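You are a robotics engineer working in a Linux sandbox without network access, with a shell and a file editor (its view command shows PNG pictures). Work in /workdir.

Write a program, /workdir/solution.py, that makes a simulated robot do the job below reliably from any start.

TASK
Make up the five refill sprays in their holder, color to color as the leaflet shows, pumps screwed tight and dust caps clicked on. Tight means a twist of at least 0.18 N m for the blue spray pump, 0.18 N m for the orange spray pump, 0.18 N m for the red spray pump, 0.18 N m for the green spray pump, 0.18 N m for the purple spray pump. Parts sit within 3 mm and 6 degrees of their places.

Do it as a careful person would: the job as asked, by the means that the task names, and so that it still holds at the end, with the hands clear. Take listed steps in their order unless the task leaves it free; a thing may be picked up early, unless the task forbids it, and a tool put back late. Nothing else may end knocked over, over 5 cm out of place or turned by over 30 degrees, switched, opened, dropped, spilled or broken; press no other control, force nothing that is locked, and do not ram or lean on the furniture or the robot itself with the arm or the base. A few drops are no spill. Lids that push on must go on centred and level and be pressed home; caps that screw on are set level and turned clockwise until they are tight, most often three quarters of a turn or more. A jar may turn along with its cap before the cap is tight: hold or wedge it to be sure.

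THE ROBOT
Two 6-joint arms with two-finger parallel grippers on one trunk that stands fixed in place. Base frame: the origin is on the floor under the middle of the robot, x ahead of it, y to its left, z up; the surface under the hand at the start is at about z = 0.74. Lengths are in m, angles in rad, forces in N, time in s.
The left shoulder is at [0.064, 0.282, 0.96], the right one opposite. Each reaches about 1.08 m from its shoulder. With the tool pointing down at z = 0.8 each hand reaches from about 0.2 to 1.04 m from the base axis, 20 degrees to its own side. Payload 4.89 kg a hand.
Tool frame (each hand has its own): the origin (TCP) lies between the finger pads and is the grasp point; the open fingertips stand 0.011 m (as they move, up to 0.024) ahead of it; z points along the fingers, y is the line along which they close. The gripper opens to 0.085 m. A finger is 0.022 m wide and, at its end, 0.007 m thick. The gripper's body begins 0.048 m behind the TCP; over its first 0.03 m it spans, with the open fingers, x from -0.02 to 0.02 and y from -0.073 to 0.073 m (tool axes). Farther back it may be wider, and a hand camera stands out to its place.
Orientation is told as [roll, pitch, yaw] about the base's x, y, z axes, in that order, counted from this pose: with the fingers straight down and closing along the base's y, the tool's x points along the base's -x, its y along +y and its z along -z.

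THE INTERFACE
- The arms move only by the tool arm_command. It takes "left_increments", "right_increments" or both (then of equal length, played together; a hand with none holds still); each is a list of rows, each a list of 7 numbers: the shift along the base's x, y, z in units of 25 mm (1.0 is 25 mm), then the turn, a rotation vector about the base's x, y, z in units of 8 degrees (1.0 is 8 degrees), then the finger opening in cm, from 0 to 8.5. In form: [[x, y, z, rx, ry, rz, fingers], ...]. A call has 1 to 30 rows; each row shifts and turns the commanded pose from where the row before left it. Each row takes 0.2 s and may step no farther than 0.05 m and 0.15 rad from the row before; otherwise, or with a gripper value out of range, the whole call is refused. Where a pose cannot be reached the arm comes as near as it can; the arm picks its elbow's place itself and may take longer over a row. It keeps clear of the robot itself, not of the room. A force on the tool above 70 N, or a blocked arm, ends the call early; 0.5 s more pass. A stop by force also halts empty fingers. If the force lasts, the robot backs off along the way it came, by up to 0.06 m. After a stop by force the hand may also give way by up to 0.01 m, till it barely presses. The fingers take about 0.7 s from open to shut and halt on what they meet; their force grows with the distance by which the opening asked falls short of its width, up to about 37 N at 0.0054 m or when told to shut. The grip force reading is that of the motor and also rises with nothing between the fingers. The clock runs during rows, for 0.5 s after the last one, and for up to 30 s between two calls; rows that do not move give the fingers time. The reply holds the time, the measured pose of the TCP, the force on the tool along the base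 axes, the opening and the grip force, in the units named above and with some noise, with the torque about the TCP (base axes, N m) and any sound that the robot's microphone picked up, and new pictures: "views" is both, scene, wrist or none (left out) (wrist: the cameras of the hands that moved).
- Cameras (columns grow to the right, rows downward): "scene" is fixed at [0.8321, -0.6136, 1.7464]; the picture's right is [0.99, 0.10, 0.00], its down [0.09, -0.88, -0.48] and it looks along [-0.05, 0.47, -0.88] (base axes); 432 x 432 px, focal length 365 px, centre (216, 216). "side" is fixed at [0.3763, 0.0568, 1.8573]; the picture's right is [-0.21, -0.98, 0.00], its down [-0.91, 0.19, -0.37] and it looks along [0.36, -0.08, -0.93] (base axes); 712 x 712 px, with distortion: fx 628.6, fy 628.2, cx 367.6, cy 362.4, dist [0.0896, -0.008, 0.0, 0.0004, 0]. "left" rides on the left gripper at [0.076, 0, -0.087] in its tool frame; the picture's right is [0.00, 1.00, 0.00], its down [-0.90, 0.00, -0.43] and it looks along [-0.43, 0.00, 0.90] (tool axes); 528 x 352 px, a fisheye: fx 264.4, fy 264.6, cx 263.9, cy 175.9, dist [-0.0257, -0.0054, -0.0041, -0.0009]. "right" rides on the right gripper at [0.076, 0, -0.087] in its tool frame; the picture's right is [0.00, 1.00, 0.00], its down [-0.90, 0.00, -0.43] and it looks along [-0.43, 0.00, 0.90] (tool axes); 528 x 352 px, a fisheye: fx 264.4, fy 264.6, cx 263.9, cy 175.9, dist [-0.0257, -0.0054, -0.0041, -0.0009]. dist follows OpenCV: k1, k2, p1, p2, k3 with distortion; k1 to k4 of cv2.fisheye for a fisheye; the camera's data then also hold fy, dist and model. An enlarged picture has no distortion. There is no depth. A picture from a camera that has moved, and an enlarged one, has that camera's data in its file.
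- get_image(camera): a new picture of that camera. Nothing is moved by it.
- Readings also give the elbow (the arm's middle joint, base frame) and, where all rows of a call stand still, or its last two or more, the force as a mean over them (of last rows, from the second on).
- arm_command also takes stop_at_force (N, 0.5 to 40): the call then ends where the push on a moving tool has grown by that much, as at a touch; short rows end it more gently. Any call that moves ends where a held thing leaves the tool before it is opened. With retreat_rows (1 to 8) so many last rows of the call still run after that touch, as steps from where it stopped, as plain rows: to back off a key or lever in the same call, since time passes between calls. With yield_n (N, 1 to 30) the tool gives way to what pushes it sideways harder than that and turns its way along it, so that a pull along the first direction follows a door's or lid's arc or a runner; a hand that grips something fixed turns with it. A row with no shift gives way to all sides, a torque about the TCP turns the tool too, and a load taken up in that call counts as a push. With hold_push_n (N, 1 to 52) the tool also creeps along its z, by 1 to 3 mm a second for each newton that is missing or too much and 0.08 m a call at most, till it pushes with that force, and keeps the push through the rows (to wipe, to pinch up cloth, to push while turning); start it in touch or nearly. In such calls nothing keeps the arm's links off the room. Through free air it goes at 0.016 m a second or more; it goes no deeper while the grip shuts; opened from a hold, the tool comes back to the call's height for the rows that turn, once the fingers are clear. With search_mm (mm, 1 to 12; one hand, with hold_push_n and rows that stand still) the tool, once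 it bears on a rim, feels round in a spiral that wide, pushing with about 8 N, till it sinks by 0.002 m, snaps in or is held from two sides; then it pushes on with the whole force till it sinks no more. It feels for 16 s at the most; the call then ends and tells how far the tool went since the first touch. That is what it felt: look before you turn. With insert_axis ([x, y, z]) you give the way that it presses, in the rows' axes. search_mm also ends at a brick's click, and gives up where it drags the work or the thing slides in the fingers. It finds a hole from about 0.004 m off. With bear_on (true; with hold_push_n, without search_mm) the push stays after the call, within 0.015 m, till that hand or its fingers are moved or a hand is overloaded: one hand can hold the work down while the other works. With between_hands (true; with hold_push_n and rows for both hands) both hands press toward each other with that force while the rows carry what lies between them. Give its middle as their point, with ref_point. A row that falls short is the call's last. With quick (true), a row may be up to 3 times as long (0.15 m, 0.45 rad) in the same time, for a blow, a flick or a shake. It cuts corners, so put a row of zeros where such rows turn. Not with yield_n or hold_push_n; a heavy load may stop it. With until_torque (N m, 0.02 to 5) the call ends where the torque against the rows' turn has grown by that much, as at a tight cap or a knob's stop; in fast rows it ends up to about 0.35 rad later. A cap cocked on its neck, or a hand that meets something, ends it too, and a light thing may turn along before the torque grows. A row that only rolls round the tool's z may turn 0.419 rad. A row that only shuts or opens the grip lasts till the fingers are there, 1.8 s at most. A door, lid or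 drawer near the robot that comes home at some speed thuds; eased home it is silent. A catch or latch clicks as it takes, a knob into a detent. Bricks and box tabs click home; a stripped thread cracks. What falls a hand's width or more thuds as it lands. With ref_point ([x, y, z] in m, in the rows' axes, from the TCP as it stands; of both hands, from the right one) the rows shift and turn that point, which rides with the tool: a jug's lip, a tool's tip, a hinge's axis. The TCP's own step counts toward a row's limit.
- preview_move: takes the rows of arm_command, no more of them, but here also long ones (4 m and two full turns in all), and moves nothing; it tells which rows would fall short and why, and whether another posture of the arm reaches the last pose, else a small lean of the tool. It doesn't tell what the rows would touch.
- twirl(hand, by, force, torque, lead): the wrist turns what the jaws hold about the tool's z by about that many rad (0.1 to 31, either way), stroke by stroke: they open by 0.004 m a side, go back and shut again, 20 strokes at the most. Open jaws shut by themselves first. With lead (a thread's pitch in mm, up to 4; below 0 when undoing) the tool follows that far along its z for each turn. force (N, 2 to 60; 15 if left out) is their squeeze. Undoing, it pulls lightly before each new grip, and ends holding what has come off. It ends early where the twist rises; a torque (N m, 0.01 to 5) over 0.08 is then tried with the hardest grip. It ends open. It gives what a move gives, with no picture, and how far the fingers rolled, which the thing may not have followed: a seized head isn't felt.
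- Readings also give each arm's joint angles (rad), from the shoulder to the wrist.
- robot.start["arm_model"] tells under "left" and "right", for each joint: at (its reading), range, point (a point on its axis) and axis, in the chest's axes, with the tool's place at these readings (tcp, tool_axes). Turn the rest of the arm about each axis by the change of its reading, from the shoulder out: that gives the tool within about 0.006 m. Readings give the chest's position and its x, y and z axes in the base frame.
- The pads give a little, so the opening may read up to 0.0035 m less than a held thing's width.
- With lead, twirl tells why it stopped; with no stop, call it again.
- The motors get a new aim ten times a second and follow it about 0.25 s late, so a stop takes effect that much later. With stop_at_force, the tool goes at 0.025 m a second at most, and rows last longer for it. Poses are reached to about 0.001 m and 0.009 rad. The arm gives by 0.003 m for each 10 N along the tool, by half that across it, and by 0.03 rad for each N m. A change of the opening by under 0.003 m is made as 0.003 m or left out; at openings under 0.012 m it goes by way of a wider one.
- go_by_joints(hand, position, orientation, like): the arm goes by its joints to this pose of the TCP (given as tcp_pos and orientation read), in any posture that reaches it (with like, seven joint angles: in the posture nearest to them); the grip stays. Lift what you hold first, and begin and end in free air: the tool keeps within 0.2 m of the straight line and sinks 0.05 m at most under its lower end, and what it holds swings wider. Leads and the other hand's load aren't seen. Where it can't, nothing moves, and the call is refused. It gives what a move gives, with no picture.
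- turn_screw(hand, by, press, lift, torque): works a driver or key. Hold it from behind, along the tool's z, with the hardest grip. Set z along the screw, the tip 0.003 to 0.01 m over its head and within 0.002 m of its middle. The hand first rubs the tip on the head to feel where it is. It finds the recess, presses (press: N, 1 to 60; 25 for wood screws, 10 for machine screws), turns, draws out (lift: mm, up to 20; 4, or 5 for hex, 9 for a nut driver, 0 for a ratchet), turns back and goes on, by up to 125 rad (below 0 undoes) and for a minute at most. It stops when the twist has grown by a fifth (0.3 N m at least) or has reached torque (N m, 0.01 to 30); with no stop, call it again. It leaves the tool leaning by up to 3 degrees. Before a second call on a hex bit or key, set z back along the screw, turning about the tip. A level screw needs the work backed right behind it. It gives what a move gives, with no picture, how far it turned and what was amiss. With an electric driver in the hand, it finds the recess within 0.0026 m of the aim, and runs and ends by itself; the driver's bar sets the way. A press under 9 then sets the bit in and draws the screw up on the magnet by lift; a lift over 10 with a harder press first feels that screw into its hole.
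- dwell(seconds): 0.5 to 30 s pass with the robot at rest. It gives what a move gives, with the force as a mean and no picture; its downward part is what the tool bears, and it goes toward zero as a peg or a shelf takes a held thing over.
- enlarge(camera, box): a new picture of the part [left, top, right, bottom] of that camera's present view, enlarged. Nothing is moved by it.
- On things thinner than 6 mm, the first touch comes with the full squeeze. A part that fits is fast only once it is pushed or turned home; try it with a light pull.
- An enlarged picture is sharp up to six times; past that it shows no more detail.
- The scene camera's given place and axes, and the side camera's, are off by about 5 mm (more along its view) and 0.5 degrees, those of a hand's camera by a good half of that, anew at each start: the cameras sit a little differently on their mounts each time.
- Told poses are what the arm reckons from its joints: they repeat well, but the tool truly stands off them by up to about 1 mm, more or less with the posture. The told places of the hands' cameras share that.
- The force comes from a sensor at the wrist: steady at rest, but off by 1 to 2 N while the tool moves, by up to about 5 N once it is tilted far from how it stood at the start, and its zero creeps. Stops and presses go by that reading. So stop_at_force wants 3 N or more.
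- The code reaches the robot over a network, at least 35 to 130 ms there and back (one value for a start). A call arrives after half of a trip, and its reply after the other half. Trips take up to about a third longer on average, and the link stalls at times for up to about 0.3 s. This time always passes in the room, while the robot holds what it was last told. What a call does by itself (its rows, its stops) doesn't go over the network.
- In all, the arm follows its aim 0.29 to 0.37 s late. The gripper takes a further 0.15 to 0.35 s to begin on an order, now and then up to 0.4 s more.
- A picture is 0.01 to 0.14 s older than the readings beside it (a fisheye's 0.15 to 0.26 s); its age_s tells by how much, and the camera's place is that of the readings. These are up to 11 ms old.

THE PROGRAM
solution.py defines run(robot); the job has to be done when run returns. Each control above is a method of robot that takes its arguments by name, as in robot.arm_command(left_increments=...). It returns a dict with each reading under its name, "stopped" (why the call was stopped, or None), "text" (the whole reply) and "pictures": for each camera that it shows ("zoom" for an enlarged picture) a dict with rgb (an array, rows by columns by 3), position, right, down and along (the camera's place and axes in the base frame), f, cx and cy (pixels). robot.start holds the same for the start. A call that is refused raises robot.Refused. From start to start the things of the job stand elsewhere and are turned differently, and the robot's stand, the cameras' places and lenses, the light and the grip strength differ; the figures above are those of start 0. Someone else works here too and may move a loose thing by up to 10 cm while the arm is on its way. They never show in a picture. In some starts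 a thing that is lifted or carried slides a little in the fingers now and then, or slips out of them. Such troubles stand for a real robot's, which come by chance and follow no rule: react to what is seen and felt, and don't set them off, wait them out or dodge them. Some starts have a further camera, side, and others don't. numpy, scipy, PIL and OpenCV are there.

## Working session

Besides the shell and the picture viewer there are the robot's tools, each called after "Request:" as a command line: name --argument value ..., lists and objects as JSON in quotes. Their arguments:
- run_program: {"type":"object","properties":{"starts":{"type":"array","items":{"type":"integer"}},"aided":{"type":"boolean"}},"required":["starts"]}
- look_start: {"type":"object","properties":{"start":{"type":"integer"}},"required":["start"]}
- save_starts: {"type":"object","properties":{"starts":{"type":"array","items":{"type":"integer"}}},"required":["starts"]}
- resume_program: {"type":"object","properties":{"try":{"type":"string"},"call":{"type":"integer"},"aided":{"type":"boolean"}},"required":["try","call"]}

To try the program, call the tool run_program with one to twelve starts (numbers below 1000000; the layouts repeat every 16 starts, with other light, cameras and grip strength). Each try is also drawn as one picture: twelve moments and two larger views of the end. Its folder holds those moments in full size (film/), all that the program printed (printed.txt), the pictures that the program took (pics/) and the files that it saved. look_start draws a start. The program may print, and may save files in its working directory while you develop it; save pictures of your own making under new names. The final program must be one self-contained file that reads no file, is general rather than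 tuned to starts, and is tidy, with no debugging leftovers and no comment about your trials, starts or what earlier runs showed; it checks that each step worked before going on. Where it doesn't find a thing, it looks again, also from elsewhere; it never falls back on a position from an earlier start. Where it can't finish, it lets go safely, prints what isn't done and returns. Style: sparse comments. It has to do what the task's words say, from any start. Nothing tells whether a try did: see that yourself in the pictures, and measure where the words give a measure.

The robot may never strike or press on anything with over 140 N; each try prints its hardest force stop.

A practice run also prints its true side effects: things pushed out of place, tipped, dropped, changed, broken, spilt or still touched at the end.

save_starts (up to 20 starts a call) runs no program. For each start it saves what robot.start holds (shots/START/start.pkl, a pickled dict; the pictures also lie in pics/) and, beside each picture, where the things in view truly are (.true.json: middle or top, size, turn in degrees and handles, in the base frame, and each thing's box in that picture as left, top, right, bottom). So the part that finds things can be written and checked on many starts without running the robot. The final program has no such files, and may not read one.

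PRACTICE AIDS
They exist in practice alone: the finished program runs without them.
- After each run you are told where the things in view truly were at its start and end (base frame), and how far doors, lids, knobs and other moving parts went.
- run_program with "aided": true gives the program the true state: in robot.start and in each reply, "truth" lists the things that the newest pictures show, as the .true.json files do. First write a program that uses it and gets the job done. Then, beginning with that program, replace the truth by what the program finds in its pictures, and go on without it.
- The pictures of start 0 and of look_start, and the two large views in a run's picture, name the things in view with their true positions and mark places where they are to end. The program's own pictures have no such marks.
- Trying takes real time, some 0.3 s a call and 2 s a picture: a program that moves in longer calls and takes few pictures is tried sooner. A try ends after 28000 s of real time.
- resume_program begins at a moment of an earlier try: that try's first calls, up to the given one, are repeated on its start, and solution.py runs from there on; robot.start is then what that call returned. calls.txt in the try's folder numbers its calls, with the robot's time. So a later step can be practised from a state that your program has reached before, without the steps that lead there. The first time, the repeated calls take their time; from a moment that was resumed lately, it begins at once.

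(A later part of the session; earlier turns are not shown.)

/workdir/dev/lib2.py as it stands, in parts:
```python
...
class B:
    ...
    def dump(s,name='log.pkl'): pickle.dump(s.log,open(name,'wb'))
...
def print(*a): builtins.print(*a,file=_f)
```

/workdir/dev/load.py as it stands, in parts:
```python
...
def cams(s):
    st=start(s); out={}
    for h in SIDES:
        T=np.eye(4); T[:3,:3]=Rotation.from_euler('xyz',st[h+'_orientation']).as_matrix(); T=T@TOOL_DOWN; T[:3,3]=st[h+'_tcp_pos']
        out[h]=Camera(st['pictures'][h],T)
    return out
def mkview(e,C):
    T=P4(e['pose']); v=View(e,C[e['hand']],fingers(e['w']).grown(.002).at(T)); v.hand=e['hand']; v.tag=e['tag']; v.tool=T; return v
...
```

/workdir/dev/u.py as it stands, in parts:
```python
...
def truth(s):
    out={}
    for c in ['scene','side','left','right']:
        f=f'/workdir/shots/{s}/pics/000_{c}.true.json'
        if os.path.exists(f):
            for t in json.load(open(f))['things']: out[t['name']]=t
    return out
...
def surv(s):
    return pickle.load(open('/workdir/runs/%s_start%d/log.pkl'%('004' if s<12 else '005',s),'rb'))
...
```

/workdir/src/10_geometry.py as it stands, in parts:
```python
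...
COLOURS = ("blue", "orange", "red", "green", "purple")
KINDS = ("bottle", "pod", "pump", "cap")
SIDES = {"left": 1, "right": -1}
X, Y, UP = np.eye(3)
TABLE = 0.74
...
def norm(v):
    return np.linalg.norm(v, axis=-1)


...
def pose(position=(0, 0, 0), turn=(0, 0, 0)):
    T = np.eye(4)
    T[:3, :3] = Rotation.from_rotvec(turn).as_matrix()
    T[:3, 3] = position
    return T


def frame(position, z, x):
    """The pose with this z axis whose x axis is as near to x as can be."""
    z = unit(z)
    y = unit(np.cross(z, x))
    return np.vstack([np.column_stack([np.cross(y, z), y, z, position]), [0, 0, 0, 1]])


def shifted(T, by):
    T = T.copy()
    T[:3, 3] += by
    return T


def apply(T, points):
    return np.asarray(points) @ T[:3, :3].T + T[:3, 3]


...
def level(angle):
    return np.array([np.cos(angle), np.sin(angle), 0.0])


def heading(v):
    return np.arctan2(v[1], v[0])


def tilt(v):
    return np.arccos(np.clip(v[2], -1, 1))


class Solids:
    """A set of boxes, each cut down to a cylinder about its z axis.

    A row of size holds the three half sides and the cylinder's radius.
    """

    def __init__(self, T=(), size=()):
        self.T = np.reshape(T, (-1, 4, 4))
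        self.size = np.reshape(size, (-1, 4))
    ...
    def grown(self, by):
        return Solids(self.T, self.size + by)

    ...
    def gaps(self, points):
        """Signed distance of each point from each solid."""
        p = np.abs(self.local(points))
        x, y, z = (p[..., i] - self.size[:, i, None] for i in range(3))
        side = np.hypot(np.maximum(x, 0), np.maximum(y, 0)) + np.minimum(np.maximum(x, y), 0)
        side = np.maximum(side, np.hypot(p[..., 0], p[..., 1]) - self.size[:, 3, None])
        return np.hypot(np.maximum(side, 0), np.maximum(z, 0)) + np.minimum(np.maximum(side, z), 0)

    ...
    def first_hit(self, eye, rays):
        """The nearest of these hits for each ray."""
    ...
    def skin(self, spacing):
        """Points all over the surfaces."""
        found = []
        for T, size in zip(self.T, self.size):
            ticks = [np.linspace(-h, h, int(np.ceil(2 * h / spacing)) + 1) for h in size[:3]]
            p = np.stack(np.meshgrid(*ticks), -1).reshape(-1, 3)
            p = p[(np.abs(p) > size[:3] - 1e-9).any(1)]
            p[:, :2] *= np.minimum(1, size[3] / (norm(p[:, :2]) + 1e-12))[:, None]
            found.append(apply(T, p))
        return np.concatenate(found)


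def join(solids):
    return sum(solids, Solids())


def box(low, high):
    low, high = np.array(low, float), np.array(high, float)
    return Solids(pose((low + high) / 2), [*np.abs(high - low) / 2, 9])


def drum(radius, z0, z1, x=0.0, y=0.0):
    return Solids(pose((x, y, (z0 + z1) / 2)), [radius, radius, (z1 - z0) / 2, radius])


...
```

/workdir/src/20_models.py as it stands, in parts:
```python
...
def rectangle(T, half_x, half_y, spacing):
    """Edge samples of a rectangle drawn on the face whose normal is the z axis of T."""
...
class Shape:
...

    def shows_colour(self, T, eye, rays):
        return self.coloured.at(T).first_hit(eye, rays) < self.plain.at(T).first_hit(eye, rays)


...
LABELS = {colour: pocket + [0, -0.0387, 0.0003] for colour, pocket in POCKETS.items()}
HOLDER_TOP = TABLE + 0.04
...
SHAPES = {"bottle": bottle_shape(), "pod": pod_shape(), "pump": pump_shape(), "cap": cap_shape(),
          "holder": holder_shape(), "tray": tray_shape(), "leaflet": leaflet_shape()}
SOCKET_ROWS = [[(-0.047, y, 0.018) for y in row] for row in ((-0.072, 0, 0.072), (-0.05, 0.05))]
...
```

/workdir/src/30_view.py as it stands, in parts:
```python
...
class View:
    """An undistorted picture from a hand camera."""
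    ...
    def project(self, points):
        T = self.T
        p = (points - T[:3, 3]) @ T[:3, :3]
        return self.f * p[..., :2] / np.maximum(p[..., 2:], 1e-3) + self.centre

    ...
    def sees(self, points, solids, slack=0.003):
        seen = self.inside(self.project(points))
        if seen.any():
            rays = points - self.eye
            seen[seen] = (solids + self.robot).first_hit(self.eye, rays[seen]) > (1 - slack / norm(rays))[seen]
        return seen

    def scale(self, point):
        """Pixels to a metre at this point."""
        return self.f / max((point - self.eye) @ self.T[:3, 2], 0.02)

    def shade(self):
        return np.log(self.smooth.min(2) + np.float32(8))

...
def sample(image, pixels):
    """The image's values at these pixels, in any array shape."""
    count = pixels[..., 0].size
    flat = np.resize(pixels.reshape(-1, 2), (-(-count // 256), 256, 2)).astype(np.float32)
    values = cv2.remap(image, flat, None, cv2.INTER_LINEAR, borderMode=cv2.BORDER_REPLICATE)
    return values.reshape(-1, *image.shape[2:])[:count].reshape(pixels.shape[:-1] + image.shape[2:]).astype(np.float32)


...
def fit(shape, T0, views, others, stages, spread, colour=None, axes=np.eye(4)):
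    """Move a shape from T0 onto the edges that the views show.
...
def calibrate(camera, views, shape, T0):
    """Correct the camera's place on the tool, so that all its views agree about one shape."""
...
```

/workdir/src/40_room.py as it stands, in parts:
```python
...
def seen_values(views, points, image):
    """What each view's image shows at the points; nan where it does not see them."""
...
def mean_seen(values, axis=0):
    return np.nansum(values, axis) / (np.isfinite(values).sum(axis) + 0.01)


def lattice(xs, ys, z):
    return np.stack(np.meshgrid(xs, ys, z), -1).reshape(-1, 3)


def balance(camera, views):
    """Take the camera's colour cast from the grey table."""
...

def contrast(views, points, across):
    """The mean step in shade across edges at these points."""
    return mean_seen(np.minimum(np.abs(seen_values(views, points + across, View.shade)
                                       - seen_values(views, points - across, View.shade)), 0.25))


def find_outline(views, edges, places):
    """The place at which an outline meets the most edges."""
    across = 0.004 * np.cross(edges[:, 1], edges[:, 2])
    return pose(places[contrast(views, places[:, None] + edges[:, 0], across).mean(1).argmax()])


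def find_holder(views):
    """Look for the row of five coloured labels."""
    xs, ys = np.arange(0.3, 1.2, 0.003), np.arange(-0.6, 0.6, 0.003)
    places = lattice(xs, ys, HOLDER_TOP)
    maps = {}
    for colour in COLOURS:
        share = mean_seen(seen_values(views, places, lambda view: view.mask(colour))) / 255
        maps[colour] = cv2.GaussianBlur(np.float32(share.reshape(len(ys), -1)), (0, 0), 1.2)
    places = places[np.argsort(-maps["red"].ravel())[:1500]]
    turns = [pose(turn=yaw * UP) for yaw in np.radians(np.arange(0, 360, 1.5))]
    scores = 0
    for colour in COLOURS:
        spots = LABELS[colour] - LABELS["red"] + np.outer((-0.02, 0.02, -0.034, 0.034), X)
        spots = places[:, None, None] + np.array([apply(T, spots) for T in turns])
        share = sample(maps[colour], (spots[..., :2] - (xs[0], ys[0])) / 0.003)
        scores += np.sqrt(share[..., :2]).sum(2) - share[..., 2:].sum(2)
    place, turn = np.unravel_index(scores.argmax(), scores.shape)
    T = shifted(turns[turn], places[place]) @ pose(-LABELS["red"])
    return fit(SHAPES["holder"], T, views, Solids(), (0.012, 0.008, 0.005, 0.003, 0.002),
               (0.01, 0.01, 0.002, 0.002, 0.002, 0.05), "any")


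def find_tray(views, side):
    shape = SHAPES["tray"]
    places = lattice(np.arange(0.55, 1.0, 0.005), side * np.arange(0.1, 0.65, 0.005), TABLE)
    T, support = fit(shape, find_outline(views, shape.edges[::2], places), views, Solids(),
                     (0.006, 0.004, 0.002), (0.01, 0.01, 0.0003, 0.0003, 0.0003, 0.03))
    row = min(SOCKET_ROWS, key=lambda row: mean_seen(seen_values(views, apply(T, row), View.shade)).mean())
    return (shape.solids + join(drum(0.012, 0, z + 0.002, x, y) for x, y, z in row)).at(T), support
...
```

View /workdir/v/a.png

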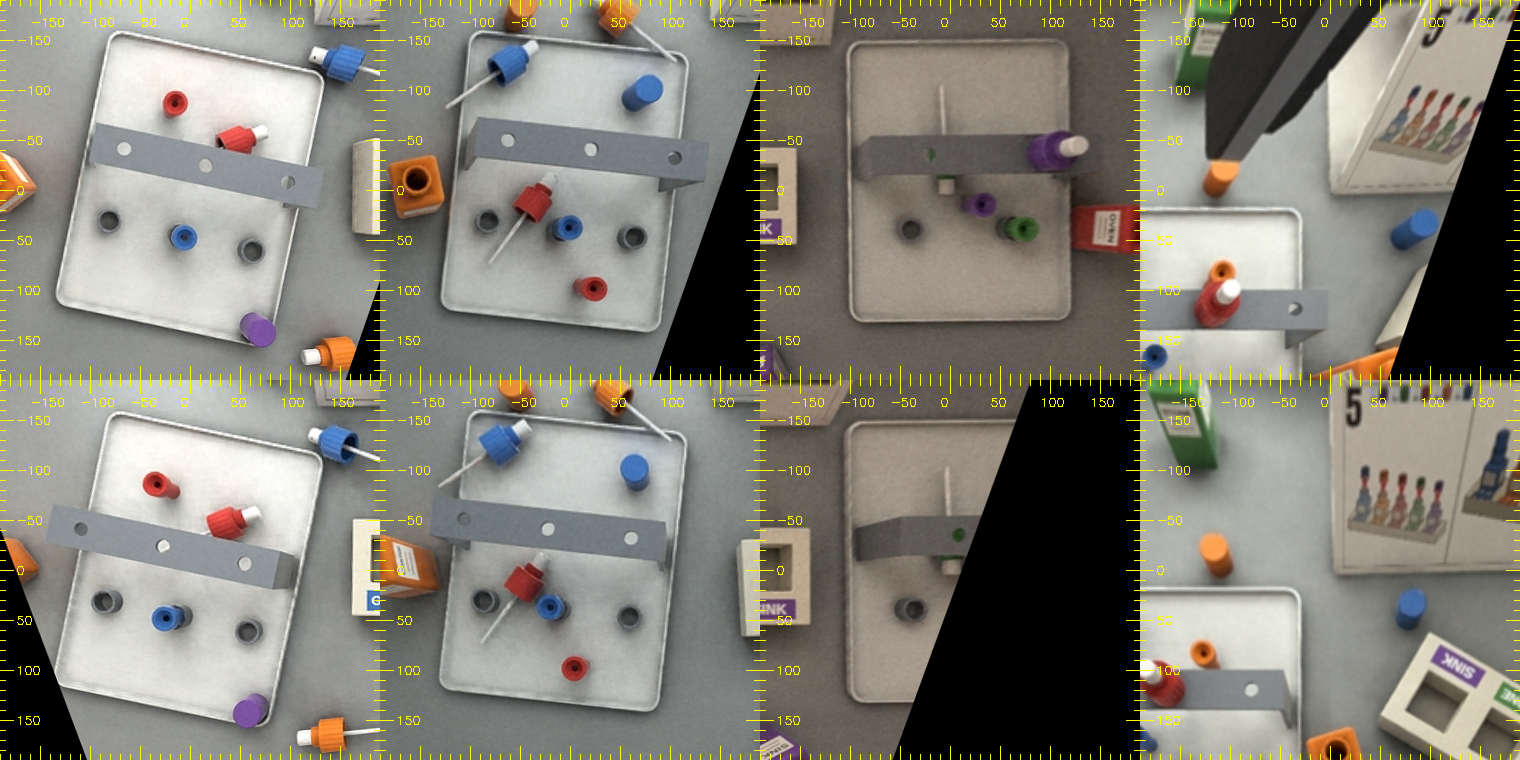

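```bash
cd /workdir/src; python - <<'E'
s=open('40_room.py').read()
i=s.index('def contrast'); 
s=s[:i]+'''def contrast(views, points, across):
    """The mean step in shade across edges at these points; nan where no view sees them."""
    steps = np.abs(seen_values(views, points + across, View.shade) - seen_values(views, points - across, View.shade))
    return np.where(np.isnan(steps).all(0), np.nan, mean_seen(np.minimum(steps, 0.2)))


class Plan:
    """What the views show at one height, as a picture from above."""

    def __init__(self, views, z, image):
        xs, ys = np.arange(0.25, 1.35, 0.003), np.arange(-0.9, 0.9, 0.003)
        self.places = lattice(xs, ys, z)
        self.values = cv2.GaussianBlur(np.float32(mean_seen(seen_values(views, self.places, image)))
                                       .reshape(len(ys), -1), (0, 0), 1.0)

    def at(self, points):
        return sample(self.values, (points[..., :2] - self.places[0, :2]) / 0.003)


def best_poses(score, places, yaws, count):
    """The best places and turns by a score, no two alike."""
    turns = [pose(turn=yaw * UP) for yaw in np.radians(yaws)]
    scores, found = np.array([score(places, T) for T in turns]), []
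    for _ in range(count):
        turn, place = np.unravel_index(scores.argmax(), scores.shape)
        found.append(shifted(turns[turn], places[place]))
        scores[max(turn - 2, 0):turn + 3, norm(places - places[place]) < 0.015] = -np.inf
    return found


def best_fit(kind, guesses, views, colour=None):
    return max((fit(SHAPES[kind], T, views, Solids(), (0.01, 0.007, 0.004, 0.003, 0.002),
                    (0.01, 0.01, 0.0005, 0.0005, 0.0005, 0.05), colour) for T in guesses), key=lambda found: found[1])


def find_holder(views):
    """Look for the row of five coloured labels."""
    plans = {colour: Plan(views, HOLDER_TOP, lambda view: view.mask(colour)) for colour in COLOURS}

    def score(places, T):
        total = 0
        for colour, plan in plans.items():
            spots = LABELS[colour] - LABELS["red"] + np.outer((-0.02, 0.02, -0.034, 0.034), X)
            share = plan.at(places[:, None] + apply(T, spots)) / 255
            total += np.sqrt(share[:, :2]).sum(1) - share[:, 2:].sum(1)
        return total

    reddest = plans["red"].places[np.argsort(-plans["red"].values.ravel())[:1500]]
    guesses = best_poses(score, reddest, np.arange(0, 360, 1.5), 3)
    return best_fit("holder", [T @ pose(-LABELS["red"]) for T in guesses], views, "any")


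def find_trays(views, table):
    """Look for a light rectangle with a rack on each half of the table."""
    shape, plan = SHAPES["tray"], Plan(views, TABLE + 0.008, View.shade)
    rim = rectangle(pose(), 0.139, 0.11, 0.025)
    out = np.cross(rim[:, 1], UP)

    def score(places, T):
        inner, outer = (plan.at(places[:, None] + apply(T, rim[:, 0] + d * out)) for d in (-0.01, 0.008))
        return np.clip(inner - outer, -0.15, 0.15).mean(1)

    found = []
    for side in (1, -1):
        places = lattice(np.arange(table[0, 0] + 0.2, table[1, 0] - 0.12, 0.008),
                         table[:, 1].mean() + side * np.arange(0.12, 0.55, 0.008), TABLE)
        guesses = best_poses(score, places, np.arange(-90, 90, 3), 2)
        T, support = best_fit("tray", [T @ pose(turn=half * UP) for T in guesses for half in (0, np.pi)], views)
        row = min(SOCKET_ROWS, key=lambda row: plan.at(apply(T, row)).mean())
        found.append((T, join(drum(0.012, 0, z + 0.002, x, y) for x, y, z in row), support))
    return found


def find_leaflet(views, table):
    edges = SHAPES["leaflet"].edges[::2]
    across = 0.005 * np.cross(edges[:, 1], edges[:, 2])

    def score(places, T):
        steps = contrast(views, places[:, None] + apply(T, edges[:, 0]), apply(T, across))
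        return np.nansum(steps, 1) / (np.isfinite(steps).sum(1) + 4)

    places = lattice(table[1, 0] - np.arange(0.15, 0.33, 0.008), table[:, 1].mean() + np.arange(-0.2, 0.2, 0.01), TABLE)
    return best_fit("leaflet", best_poses(score, places, np.arange(-15, 16, 3), 8), views)


def find_table(views):
    """The table's near right corner and its far left one."""
    def edge(axis, choices, span):
        points = choices[:, None, None] * axis + span[:, None] * (X + Y - axis) + TABLE * UP
        steps = contrast(views, points, 0.005 * axis)
        steps = np.where(np.isnan(steps), 0.5 * mean_seen(steps, 1)[:, None], steps)
        return choices[(np.percentile(steps, 35, axis=1) + 0.1 * steps.mean(1)).argmax()]

    front = edge(X, np.arange(0.2, 0.55, 0.003), np.arange(-0.45, 0.45, 0.02))
    right, left = (edge(Y, side * np.arange(0.45, 0.95, 0.003), front + np.arange(0.1, 0.7, 0.02)) for side in (-1, 1))
    ends = np.arange(0.03, 0.33, 0.02)
    back = edge(X, front + np.arange(0.7, 0.9, 0.003), np.concatenate([right + ends, left - ends]))
    return np.array([[front, right], [back, left]])
'''
open('40_room.py','w').write(s)
E
cat > 50_world.py <<'E'


# ---------------------------------------------------------------- finding the parts

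class Part:
    def __init__(self, colour, kind):
        self.colour, self.kind, self.shape = colour, kind, SHAPES[kind]
        self.T = None
        self.seated = False
        self.done = False
        self.failures = 0

    def __str__(self):
        return f"{self.colour} {self.kind}"

    @property
    def solids(self):
        return self.shape.solids.at(self.T)

    @property
    def middle(self):
        """The middle of the coloured piece."""
        return apply(self.T, self.shape.middle)


def agreement(shape, T, colour, views, others, same):
    """How well a shape's coloured outline matches that colour in the views, and how much of it shows.

    Others may hide it; same are the known things of its colour.
    """
    both = either = shown = 0.0
    corners = apply(T, shape.corners)
    for view in views:
        low, high = (pick(view.project(corners), 0) for pick in (np.min, np.max))
        pixels = lattice(*np.linspace(low, high, 24).T, 0)[:, :2]
        rays, eye = view.rays(pixels), view.eye
        own = shape.coloured.at(T).first_hit(eye, rays)
        plain = shape.plain.at(T).first_hit(eye, rays)
        halo = shape.solids.grown(0.005).at(T).first_hit(eye, rays)
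        hidden = (others + view.robot).first_hit(eye, rays)
        open_ = view.inside(pixels) & (hidden > np.where(np.isfinite(own), own, halo))
        expected = open_ & (own < plain)
        around = open_ & ~expected & np.isinf(same.grown(0.002).first_hit(eye, rays))
        found = sample(view.mask(colour), pixels) / 255
        size = (own < plain).sum() + 1
        both += found[expected].sum() / size
        either += (expected.sum() + found[around].sum()) / size
        shown += expected.sum() / size
    return both / (either + 0.02), shown


def resting_poses(kind):
    """The ways a part can rest: its turn, and the height of its coloured middle over the ground."""
    middle = SHAPES[kind].middle[2]
    half, radius = {"bottle": (0.049, 0.021), "pod": (0.0185, 0.0098), "pump": (0.053, 0.0155), "cap": (0.014, 0.0135)}[kind]
    yaws = np.radians((0, 30, 60) if kind == "bottle" else (0,))
    foot = -0.007 if kind == "pump" else half
    return ([(frame(0 * UP, UP, level(a)), foot + middle) for a in yaws]
            + [(frame(0 * UP, -UP, level(a)), half - middle) for a in yaws]
            + [(frame(0 * UP, level(a), UP), radius) for a in np.radians(np.arange(0, 360, 30))])


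class World:
    def __init__(self):
        self.parts = {(colour, kind): Part(colour, kind) for kind in KINDS for colour in COLOURS}
        self.table = self.holder = self.leaflet = None
        self.trays = []

    def known(self, without=()):
        return [part for part in self.parts.values() if part.T is not None and part not in without]

    def ground(self):
        """What things can rest on."""
        return (box((0, -2, 0), (2, 2, TABLE)) + SHAPES["holder"].plain.at(self.holder)
                + join(SHAPES["tray"].solids.at(T) for T, _ in self.trays))

    def furniture(self):
        return (self.ground() + join(sockets.at(T) for T, sockets in self.trays)
                + SHAPES["leaflet"].solids.at(self.leaflet))

    def solids(self, without=()):
        return self.furniture() + join(part.solids for part in self.known(without))

    def painted(self, colour, without=()):
        """Everything known that shows this colour."""
        label = SHAPES["holder"].coloured[[COLOURS.index(colour)]].at(self.holder)
        return (label + SHAPES["leaflet"].solids[:1].grown(0.004).at(self.leaflet)
                + join(part.solids for part in self.known(without) if part.colour == colour))

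    def height_under(self, point):
        return point[2] - min(self.ground().first_hit(point, -UP[None])[0], point[2] - TABLE)

    def judge(self, part, T, views, stages, shift=0.008):
        """Fit a part to the views from a guess; gives the pose, a score up to 1, and how much shows."""
        views = [view for view in views if view.inside(view.project(apply(T, part.shape.middle)), -20)]
        others = self.solids([part]).grown(-0.0005)
        lying = abs(T[2, 2]) < 0.7
        lean = 0.15 if lying else 0.03
        T, support = fit(part.shape, T, views, others, stages, (shift, shift, shift / 2, lean, lean, 0.4), part.colour)
        match, shown = agreement(part.shape, T, part.colour, views, others, self.painted(part.colour, [part]))
        sunk = self.ground().gaps(apply(T, part.shape.body)).min()
        return T, match * (0.65 + 0.35 * support) + 30 * min(sunk + 0.005, 0), shown

    def strays(self, colour, views):
        """Places over the table where the views show more of a colour than is accounted for."""
        painted, extra = self.painted(colour).grown(0.003), []
        for view in views:
            mask = view.mask(colour)[::2, ::2].copy()
            rows, columns = np.nonzero(mask)
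            if len(rows):
                rays = view.rays(2.0 * np.column_stack([columns, rows]))
                mask[rows, columns] = 255 * np.isinf((painted + view.robot).first_hit(view.eye, rays))
            extra.append(cv2.morphologyEx(mask, cv2.MORPH_OPEN, np.ones((2, 2))))
        solids, heights, seeds = self.solids(), TABLE + np.arange(0.012, 0.16, 0.003), []
        soft = [cv2.GaussianBlur(mask, (0, 0), view.f / 150) for view, mask in zip(views, extra)]
        for view, mask in zip(views, extra):
            _, _, stats, centres = cv2.connectedComponentsWithStats(mask)
            for area, centre in zip(stats[1:, 4], centres[1:]):
                ray = view.rays(2 * centre[None])[0]
                points = view.eye + np.outer((heights - view.eye[2]) / min(ray[2], -0.1), ray)
                area = area * (2 / view.scale(points[0])) ** 2
                inside = ((points[:, :2] > self.table[0]) & (points[:, :2] < self.table[1])).all(1)
                if area < 6e-5 or ray[2] > -0.1 or not inside.any():
                    continue
                votes = np.where(inside, -2 * (heights - TABLE), -9)
                for other, image in zip(views, soft):
                    if other is not view and other.inside(other.project(points)).any():
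                        votes += other.sees(points, solids) * (sample(image, other.project(points) / 2) / 255 - 0.3)
                if votes.max() > -0.35:
                    seeds.append((votes.max() + 1000 * min(area, 5e-4), points[votes.argmax()]))
        kept = []
        for _, point in sorted(seeds, key=lambda seed: -seed[0]):
            if all(norm(point - other) > 0.016 for other in kept):
                kept.append(point)
        return kept[:8]

    def guesses(self, part, point, views):
        """Scored poses of a part that would account for the colour seen at a point."""
        views = [view for view in views if view.inside(view.project(point), -20)]
        views = sorted(views, key=lambda view: -view.scale(point) * (1 + view.sees(point[None], Solids())[0]))[:5]
        others, same = self.solids([part]), self.painted(part.colour, [part])
        ground, rough = self.height_under(point + 0.004 * UP), []
        for turn, height in resting_poses(part.kind):
            z = ground + height if abs(ground + height - point[2]) < 0.014 else point[2]
            T = shifted(turn, [point[0], point[1], z] - apply(turn, part.shape.middle))
            match = agreement(part.shape, T, part.colour, views[:3], others, same)[0]
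            rough.append((match + 0.08 * (turn[2, 2] > 0.9), T))
        rough.sort(key=lambda guess: -guess[0])
        found = []
        for match, T in rough[:4 if part.kind == "pump" else 2]:
            if match > 0.25:
                T, score, shown = self.judge(part, T, views, (0.012, 0.008, 0.005, 0.003, 0.002))
                if shown > 0.45:
                    found.append((score - 0.04 * (part.kind != "pump" and T[2, 2] < 0.9), part, T))
        return found

    def discover(self, views):
        """Find the parts whose places are not known; the surest first, since they hide others."""
        for least in (0.72, 0.6, 0.45):
            for colour in COLOURS:
                lost = [part for part in self.parts.values() if part.colour == colour and part.T is None]
                found = [guess for point in (self.strays(colour, views) if lost else ())
                         for part in lost for guess in self.guesses(part, point, views)]
                for score, part, T in sorted(found, key=lambda guess: -guess[0]):
                    taken = join(other.solids for other in self.known())
                    if score > least and part.T is None and taken.gaps(apply(T, part.shape.body)).min(initial=1) > -0.005:
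                        part.T, part.score = T, score
E
python - <<'E'
s=open('/workdir/src/20_models.py').read()
s=s.replace("""
    def shows_colour""","""        if 0 < len(coloured) <= 2:
            self.body = coloured.skin(0.008)
            self.middle = coloured.T[:, :3, 3].T @ coloured.size[:, :3].prod(1) / coloured.size[:, :3].prod(1).sum()
            self.corners = lattice(*zip(self.body.min(0) - 0.005, self.body.max(0) + 0.005))
            self.points = self.solids.skin(0.006)

    def shows_colour""")
open('/workdir/src/20_models.py','w').write(s)
s=open('/workdir/src/40_room.py').read()
s=s.replace('''def lattice(xs, ys, z):
    return np.stack(np.meshgrid(xs, ys, z), -1).reshape(-1, 3)


''','')
open('/workdir/src/40_room.py','w').write(s)
s=open('/workdir/src/10_geometry.py').read()
s=s.replace('''class Solids:''','''def lattice(xs, ys, zs):
    return np.stack(np.meshgrid(xs, ys, zs), -1).reshape(-1, 3)


class Solids:''')
s=s.replace("""            ticks = [np.linspace(-h, h, int(np.ceil(2 * h / spacing)) + 1) for h in size[:3]]
            p = np.stack(np.meshgrid(*ticks), -1).reshape(-1, 3)
""","""            p = lattice(*[np.linspace(-h, h, int(np.ceil(2 * h / spacing)) + 1) for h in size[:3]])
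""")
open('/workdir/src/10_geometry.py','w').write(s)
s=open('/workdir/src/50_world.py').read()
s=s.replace("        halo = shape.solids.grown(0.005).at(T).first_hit(eye, rays)\n","        halo = shape.solids.grown(0.005).at(T).first_hit(eye, rays)\n")
s=s.replace("(hidden > np.where(np.isfinite(own), own, halo))","(hidden > np.where(np.isfinite(own), own, halo))")
open('/workdir/src/50_world.py','w').write(s)
s=open('/workdir/src/30_view.py').read()
s=s.replace("return np.log(self.smooth.min(2) + np.float32(8))","return np.log(self.smooth.min(2) * np.float32(self.camera.gains[1]) + 8)")
open('/workdir/src/30_view.py','w').write(s)
E
cd ../dev; cat > r3.py <<'E'
from load import *
import time,multiprocessing as mp
NAME=dict(bottle='refill bottle',pod='refill pod',pump='spray pump',cap='dust cap')
def one(s):
    t0=time.time()
    C=cams(s); L=surv(s); tr=truth(s)
    V=[mkview(e,C) for e in L if e['tag']=='survey']
    for h in SIDES: balance(C[h],[v for v in V if v.hand==h])
    W=World(); H,q=find_holder(V)
    for h in SIDES: W.holder,q2=calibrate(C[h],[mkview(e,C) for e in L if e['tag']=='holder' and e['hand']==h],SHAPES['holder'],H)
    W.table=find_table(V); T=find_trays(V,W.table); W.trays=[t[:2] for t in T]; W.leaflet,lq=find_leaflet(V,W.table); t1=time.time()
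    W.discover(V)
    o='%d H%.2f %.2f tab%s '%(s,q,q2,W.table.round(3).ravel())+' '.join('T%s %.0f %d %.2f'%(t[0][:2,3].round(3),np.degrees(heading(t[0][:3,0])),len(t[1]),t[2]) for t in T)+' L%s %.0f %.2f'%(W.leaflet[:2,3].round(3),np.degrees(heading(W.leaflet[:3,0])),lq)+' %.0fs %.0fs\n    '%(t1-t0,time.time()-t1)
    for p in W.parts.values():
        t=tr.get(p.colour+' '+NAME[p.kind])
        if p.T is None: o+='MISSING %s %s; '%(p,t and t['centre']); continue
        e=norm(p.T[:3,3]-t['centre'])*1e3 if t else 0; dt=abs(np.degrees(tilt(p.T[:3,2]))-t['tilt']) if t else 0
        if e>5 or dt>12 or p.score<.62 or (p.kind!='pump' and p.T[2,2]<.98): o+='%s %.2f e%.0f dt%.0f tilt%.0f; '%(p,p.score,e,dt,np.degrees(tilt(p.T[:3,2])))
    pickle.dump(dict(table=W.table,holder=W.holder,leaflet=W.leaflet,trays=[(a,b.T,b.size) for a,b in W.trays],parts={k:p.T for k,p in W.parts.items()}),open('/workdir/dev/w%d.pkl'%s,'wb'))
    return o
if __name__=='__main__':
    with mp.Pool(2) as P:
        for o in P.imap(one,eval(sys.argv[1])): print(o,flush=True)
E
export OMP_NUM_THREADS=1 OPENBLAS_NUM_THREADS=1; python r3.py "range(16)"
```

```text
0 H0.77 0.97 tab[ 0.299 -0.714  1.119  0.576] T[0.741 0.29 ] 0 3 0.66 T[ 0.741 -0.369] -0 2 0.82 L[ 0.901 -0.03 ] -1 0.69 5s 30s
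    MISSING blue bottle [0.824, 0.477, 0.789]; MISSING red bottle [0.807, -0.536, 0.789]; green bottle 0.51 e4 dt180 tilt180; purple bottle 0.47 e8 dt179 tilt179; orange pod 0.58 e3 dt1 tilt1; blue pump 0.56 e26 dt6 tilt84; orange pump 0.62 e6 dt15 tilt96; red pump 0.60 e42 dt8 tilt82; 
1 H0.79 0.99 tab[ 0.299 -0.615  1.122  0.678] T[0.741 0.39 ] 0 3 0.92 T[ 0.742 -0.269] -0 2 0.60 L[0.903 0.068] -0 0.60 5s 36s
    MISSING orange bottle [0.698, 0.553, 0.789]; MISSING green bottle [0.978, 0.428, 0.789]; MISSING purple bottle [0.959, -0.212, 0.789]; red pump 0.60 e2 dt2 tilt88; 
2 H0.74 0.99 tab[ 0.353 -0.687  1.17   0.627] T[0.792 0.34 ] 0 3 0.70 T[ 0.79 -0.32] 0 2 0.78 L[0.956 0.016] 1 0.70 4s 29s
    blue bottle 0.58 e2 dt0 tilt0; MISSING orange bottle [0.876, 0.508, 0.789]; red bottle 0.49 e15 dt178 tilt178; green bottle 0.49 e11 dt1 tilt1; blue pump 0.56 e30 dt4 tilt94; green pump 0.57 e0 dt0 tilt81; purple pump 0.57 e0 dt0 tilt91; 
3 H0.73 1.00 tab[ 0.35  -0.717  1.17   0.579] T[0.791 0.29 ] -0 3 0.85 T[ 0.791 -0.37 ] -0 2 0.81 L[ 0.953 -0.047] -0 0.85 4s 33s
    blue bottle 0.62 e2 dt0 tilt0; MISSING orange bottle [0.886, 0.146, 0.789]; red bottle 0.47 e22 dt1 tilt1; 
4 H0.66 0.99 tab[ 0.299 -0.768  1.119  0.528] T[0.74  0.241] -0 3 0.70 T[ 0.758 -0.427] 1 2 0.77 L[ 0.898 -0.09 ] 0 0.69 4s 23s
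    MISSING blue bottle [1.012, 0.225, 0.789]; red bottle 0.58 e17 dt0 tilt0; purple bottle 0.50 e14 dt0 tilt0; green pump 0.56 e0 dt0 tilt93; 
5 H0.43 0.98 tab[ 0.353 -0.771  1.173  0.528] T[0.791 0.239] -0 3 0.71 T[ 0.791 -0.418] 0 2 0.72 L[ 0.962 -0.071] -2 0.58 4s 32s
    MISSING blue bottle [0.864, 0.18, 0.793]; MISSING orange bottle [0.811, 0.424, 0.789]; MISSING red bottle [0.907, -0.56, 0.789]; MISSING green bottle [1.013, 0.189, 0.789]; green pod 0.62 e1 dt0 tilt0; orange pump 0.66 e5 dt5 tilt88; red pump 0.51 e840 dt89 tilt179; green cap 0.57 e0 dt0 tilt0; 
6 H0.69 1.00 tab[ 0.35  -0.615  1.173  0.678] T[0.79 0.39] 0 3 0.88 T[ 0.791 -0.269] 0 2 0.81 L[0.959 0.051] -1 0.76 4s 30s
    blue bottle 0.59 e4 dt1 tilt1; MISSING orange bottle [0.95, 0.591, 0.789]; MISSING red bottle [0.901, -0.223, 0.793]; MISSING green bottle [0.869, 0.363, 0.793]; orange pump 0.61 e28 dt2 tilt92; purple pump 0.50 e0 dt0 tilt92; 
7 H0.74 0.98 tab[ 0.305 -0.717  1.119  0.576] T[0.955 0.463] 0 3 0.16 T[ 0.741 -0.37 ] 0 2 0.79 L[ 0.898 -0.04 ] 0 0.81 5s 28s
    MISSING blue bottle [0.969, 0.307, 0.789]; MISSING orange bottle [0.834, 0.304, 0.793]; MISSING purple bottle [0.824, -0.445, 0.793]; blue pod 0.59 e9 dt0 tilt0; blue pump 0.58 e27 dt5 tilt85; orange pump 0.54 e351 dt6 tilt96; 
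8 H0.63 0.99 tab[ 0.305 -0.567  1.119  0.729] T[0.74  0.439] 0 3 0.87 T[ 0.74 -0.22] -0 2 0.74 L[0.912 0.102] 0 0.83 4s 28s
    MISSING orange bottle [1.038, 0.492, 0.789]; green bottle 0.46 e15 dt179 tilt179; MISSING purple bottle [0.957, -0.174, 0.789]; orange pump 0.61 e3 dt9 tilt99; 
9 H0.66 1.00 tab[ 0.353 -0.717  1.17   0.579] T[0.793 0.291] 0 3 0.63 T[ 0.791 -0.369] 0 2 0.80 L[ 0.955 -0.022] -1 0.79 4s 42s
    MISSING blue bottle [0.878, 0.259, 0.793]; orange bottle 0.49 e17 dt179 tilt179; MISSING red bottle [0.977, -0.42, 0.789]; green bottle 0.46 e11 dt0 tilt0; MISSING purple bottle [0.682, -0.138, 0.789]; blue pod 0.62 e2 dt1 tilt1; orange pod 0.61 e4 dt1 tilt1; red pump 0.56 e5 dt2 tilt88; orange cap 0.63 e462 dt1 tilt1; 
10 H0.72 0.94 tab[ 0.398 -0.666  1.218  0.636] T[0.84 0.34] -0 3 0.80 T[ 0.84 -0.32] -0 2 0.78 L[ 1.006 -0.015] 2 0.78 4s 29s
    orange bottle 0.49 e14 dt0 tilt0; MISSING red bottle [0.889, -0.503, 0.789]; MISSING green bottle [1.126, 0.333, 0.789]; MISSING purple bottle [1.028, -0.358, 0.789]; orange pod 0.54 e2 dt1 tilt1; blue pump 0.54 e33 dt10 tilt100; purple pump 0.55 e0 dt0 tilt88; 
11 H0.76 1.00 tab[ 0.353 -0.666  1.167  0.627] T[0.791 0.34 ] -0 3 0.82 T[ 0.79  -0.319] -0 2 0.86 L[0.954 0.001] 1 0.74 4s 29s
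    MISSING blue bottle [0.647, 0.499, 0.789]; MISSING orange bottle [0.895, 0.376, 0.793]; MISSING green bottle [1.03, 0.392, 0.789]; blue pump 0.54 e28 dt4 tilt86; purple pump 0.60 e0 dt0 tilt87; 
12 H0.62 0.97 tab[ 0.398 -0.618  1.221  0.675] T[0.841 0.389] 0 3 0.85 T[ 0.84  -0.271] 0 2 0.74 L[0.998 0.059] -0 0.86 4s 31s
    MISSING purple bottle [0.946, -0.24, 0.793]; blue pump 0.63 e5 dt4 tilt94; red pump 0.47 e7 dt6 tilt84; 
13 H0.67 0.98 tab[ 0.299 -0.615  1.116  0.678] T[0.74  0.391] -12 3 0.85 T[ 0.741 -0.27 ] 0 2 0.87 L[0.909 0.053] -0 0.70 4s 41s
    orange bottle 0.47 e16 dt180 tilt180; MISSING red bottle [0.92, -0.226, 0.789]; MISSING green bottle [0.966, 0.312, 0.789]; purple bottle 0.46 e2 dt180 tilt180; blue pump 0.63 e8 dt12 tilt99; green pump 0.62 e0 dt0 tilt89; purple pump 0.57 e0 dt0 tilt96; 
14 H0.55 0.99 tab[ 0.35  -0.717  1.167  0.579] T[0.798 0.316] -6 3 0.85 T[ 0.789 -0.37 ] 0 2 0.60 L[ 0.963 -0.044] 0 0.87 4s 22s
    blue bottle 0.48 e12 dt1 tilt1; orange bottle 0.47 e17 dt179 tilt179; MISSING red bottle [0.886, -0.328, 0.793]; orange pump 0.49 e280 dt4 tilt94; red pump 0.61 e44 dt0 tilt90; green pump 0.58 e0 dt0 tilt89; 
15 H0.67 1.00 tab[ 0.404 -0.615  1.221  0.681] T[0.839 0.391] 0 3 0.68 T[ 0.84  -0.269] 0 2 0.80 L[1.009 0.061] -0 0.60 4s 32s
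    MISSING blue bottle [0.953, 0.161, 0.789]; MISSING orange bottle [1.07, 0.551, 0.789]; MISSING red bottle [0.94, -0.32, 0.793]; MISSING green bottle [1.076, 0.436, 0.789]; MISSING purple bottle [1.019, -0.406, 0.789]; blue pump 0.68 e319 dt90 tilt0; green pump 0.48 e0 dt0 tilt1; 
```

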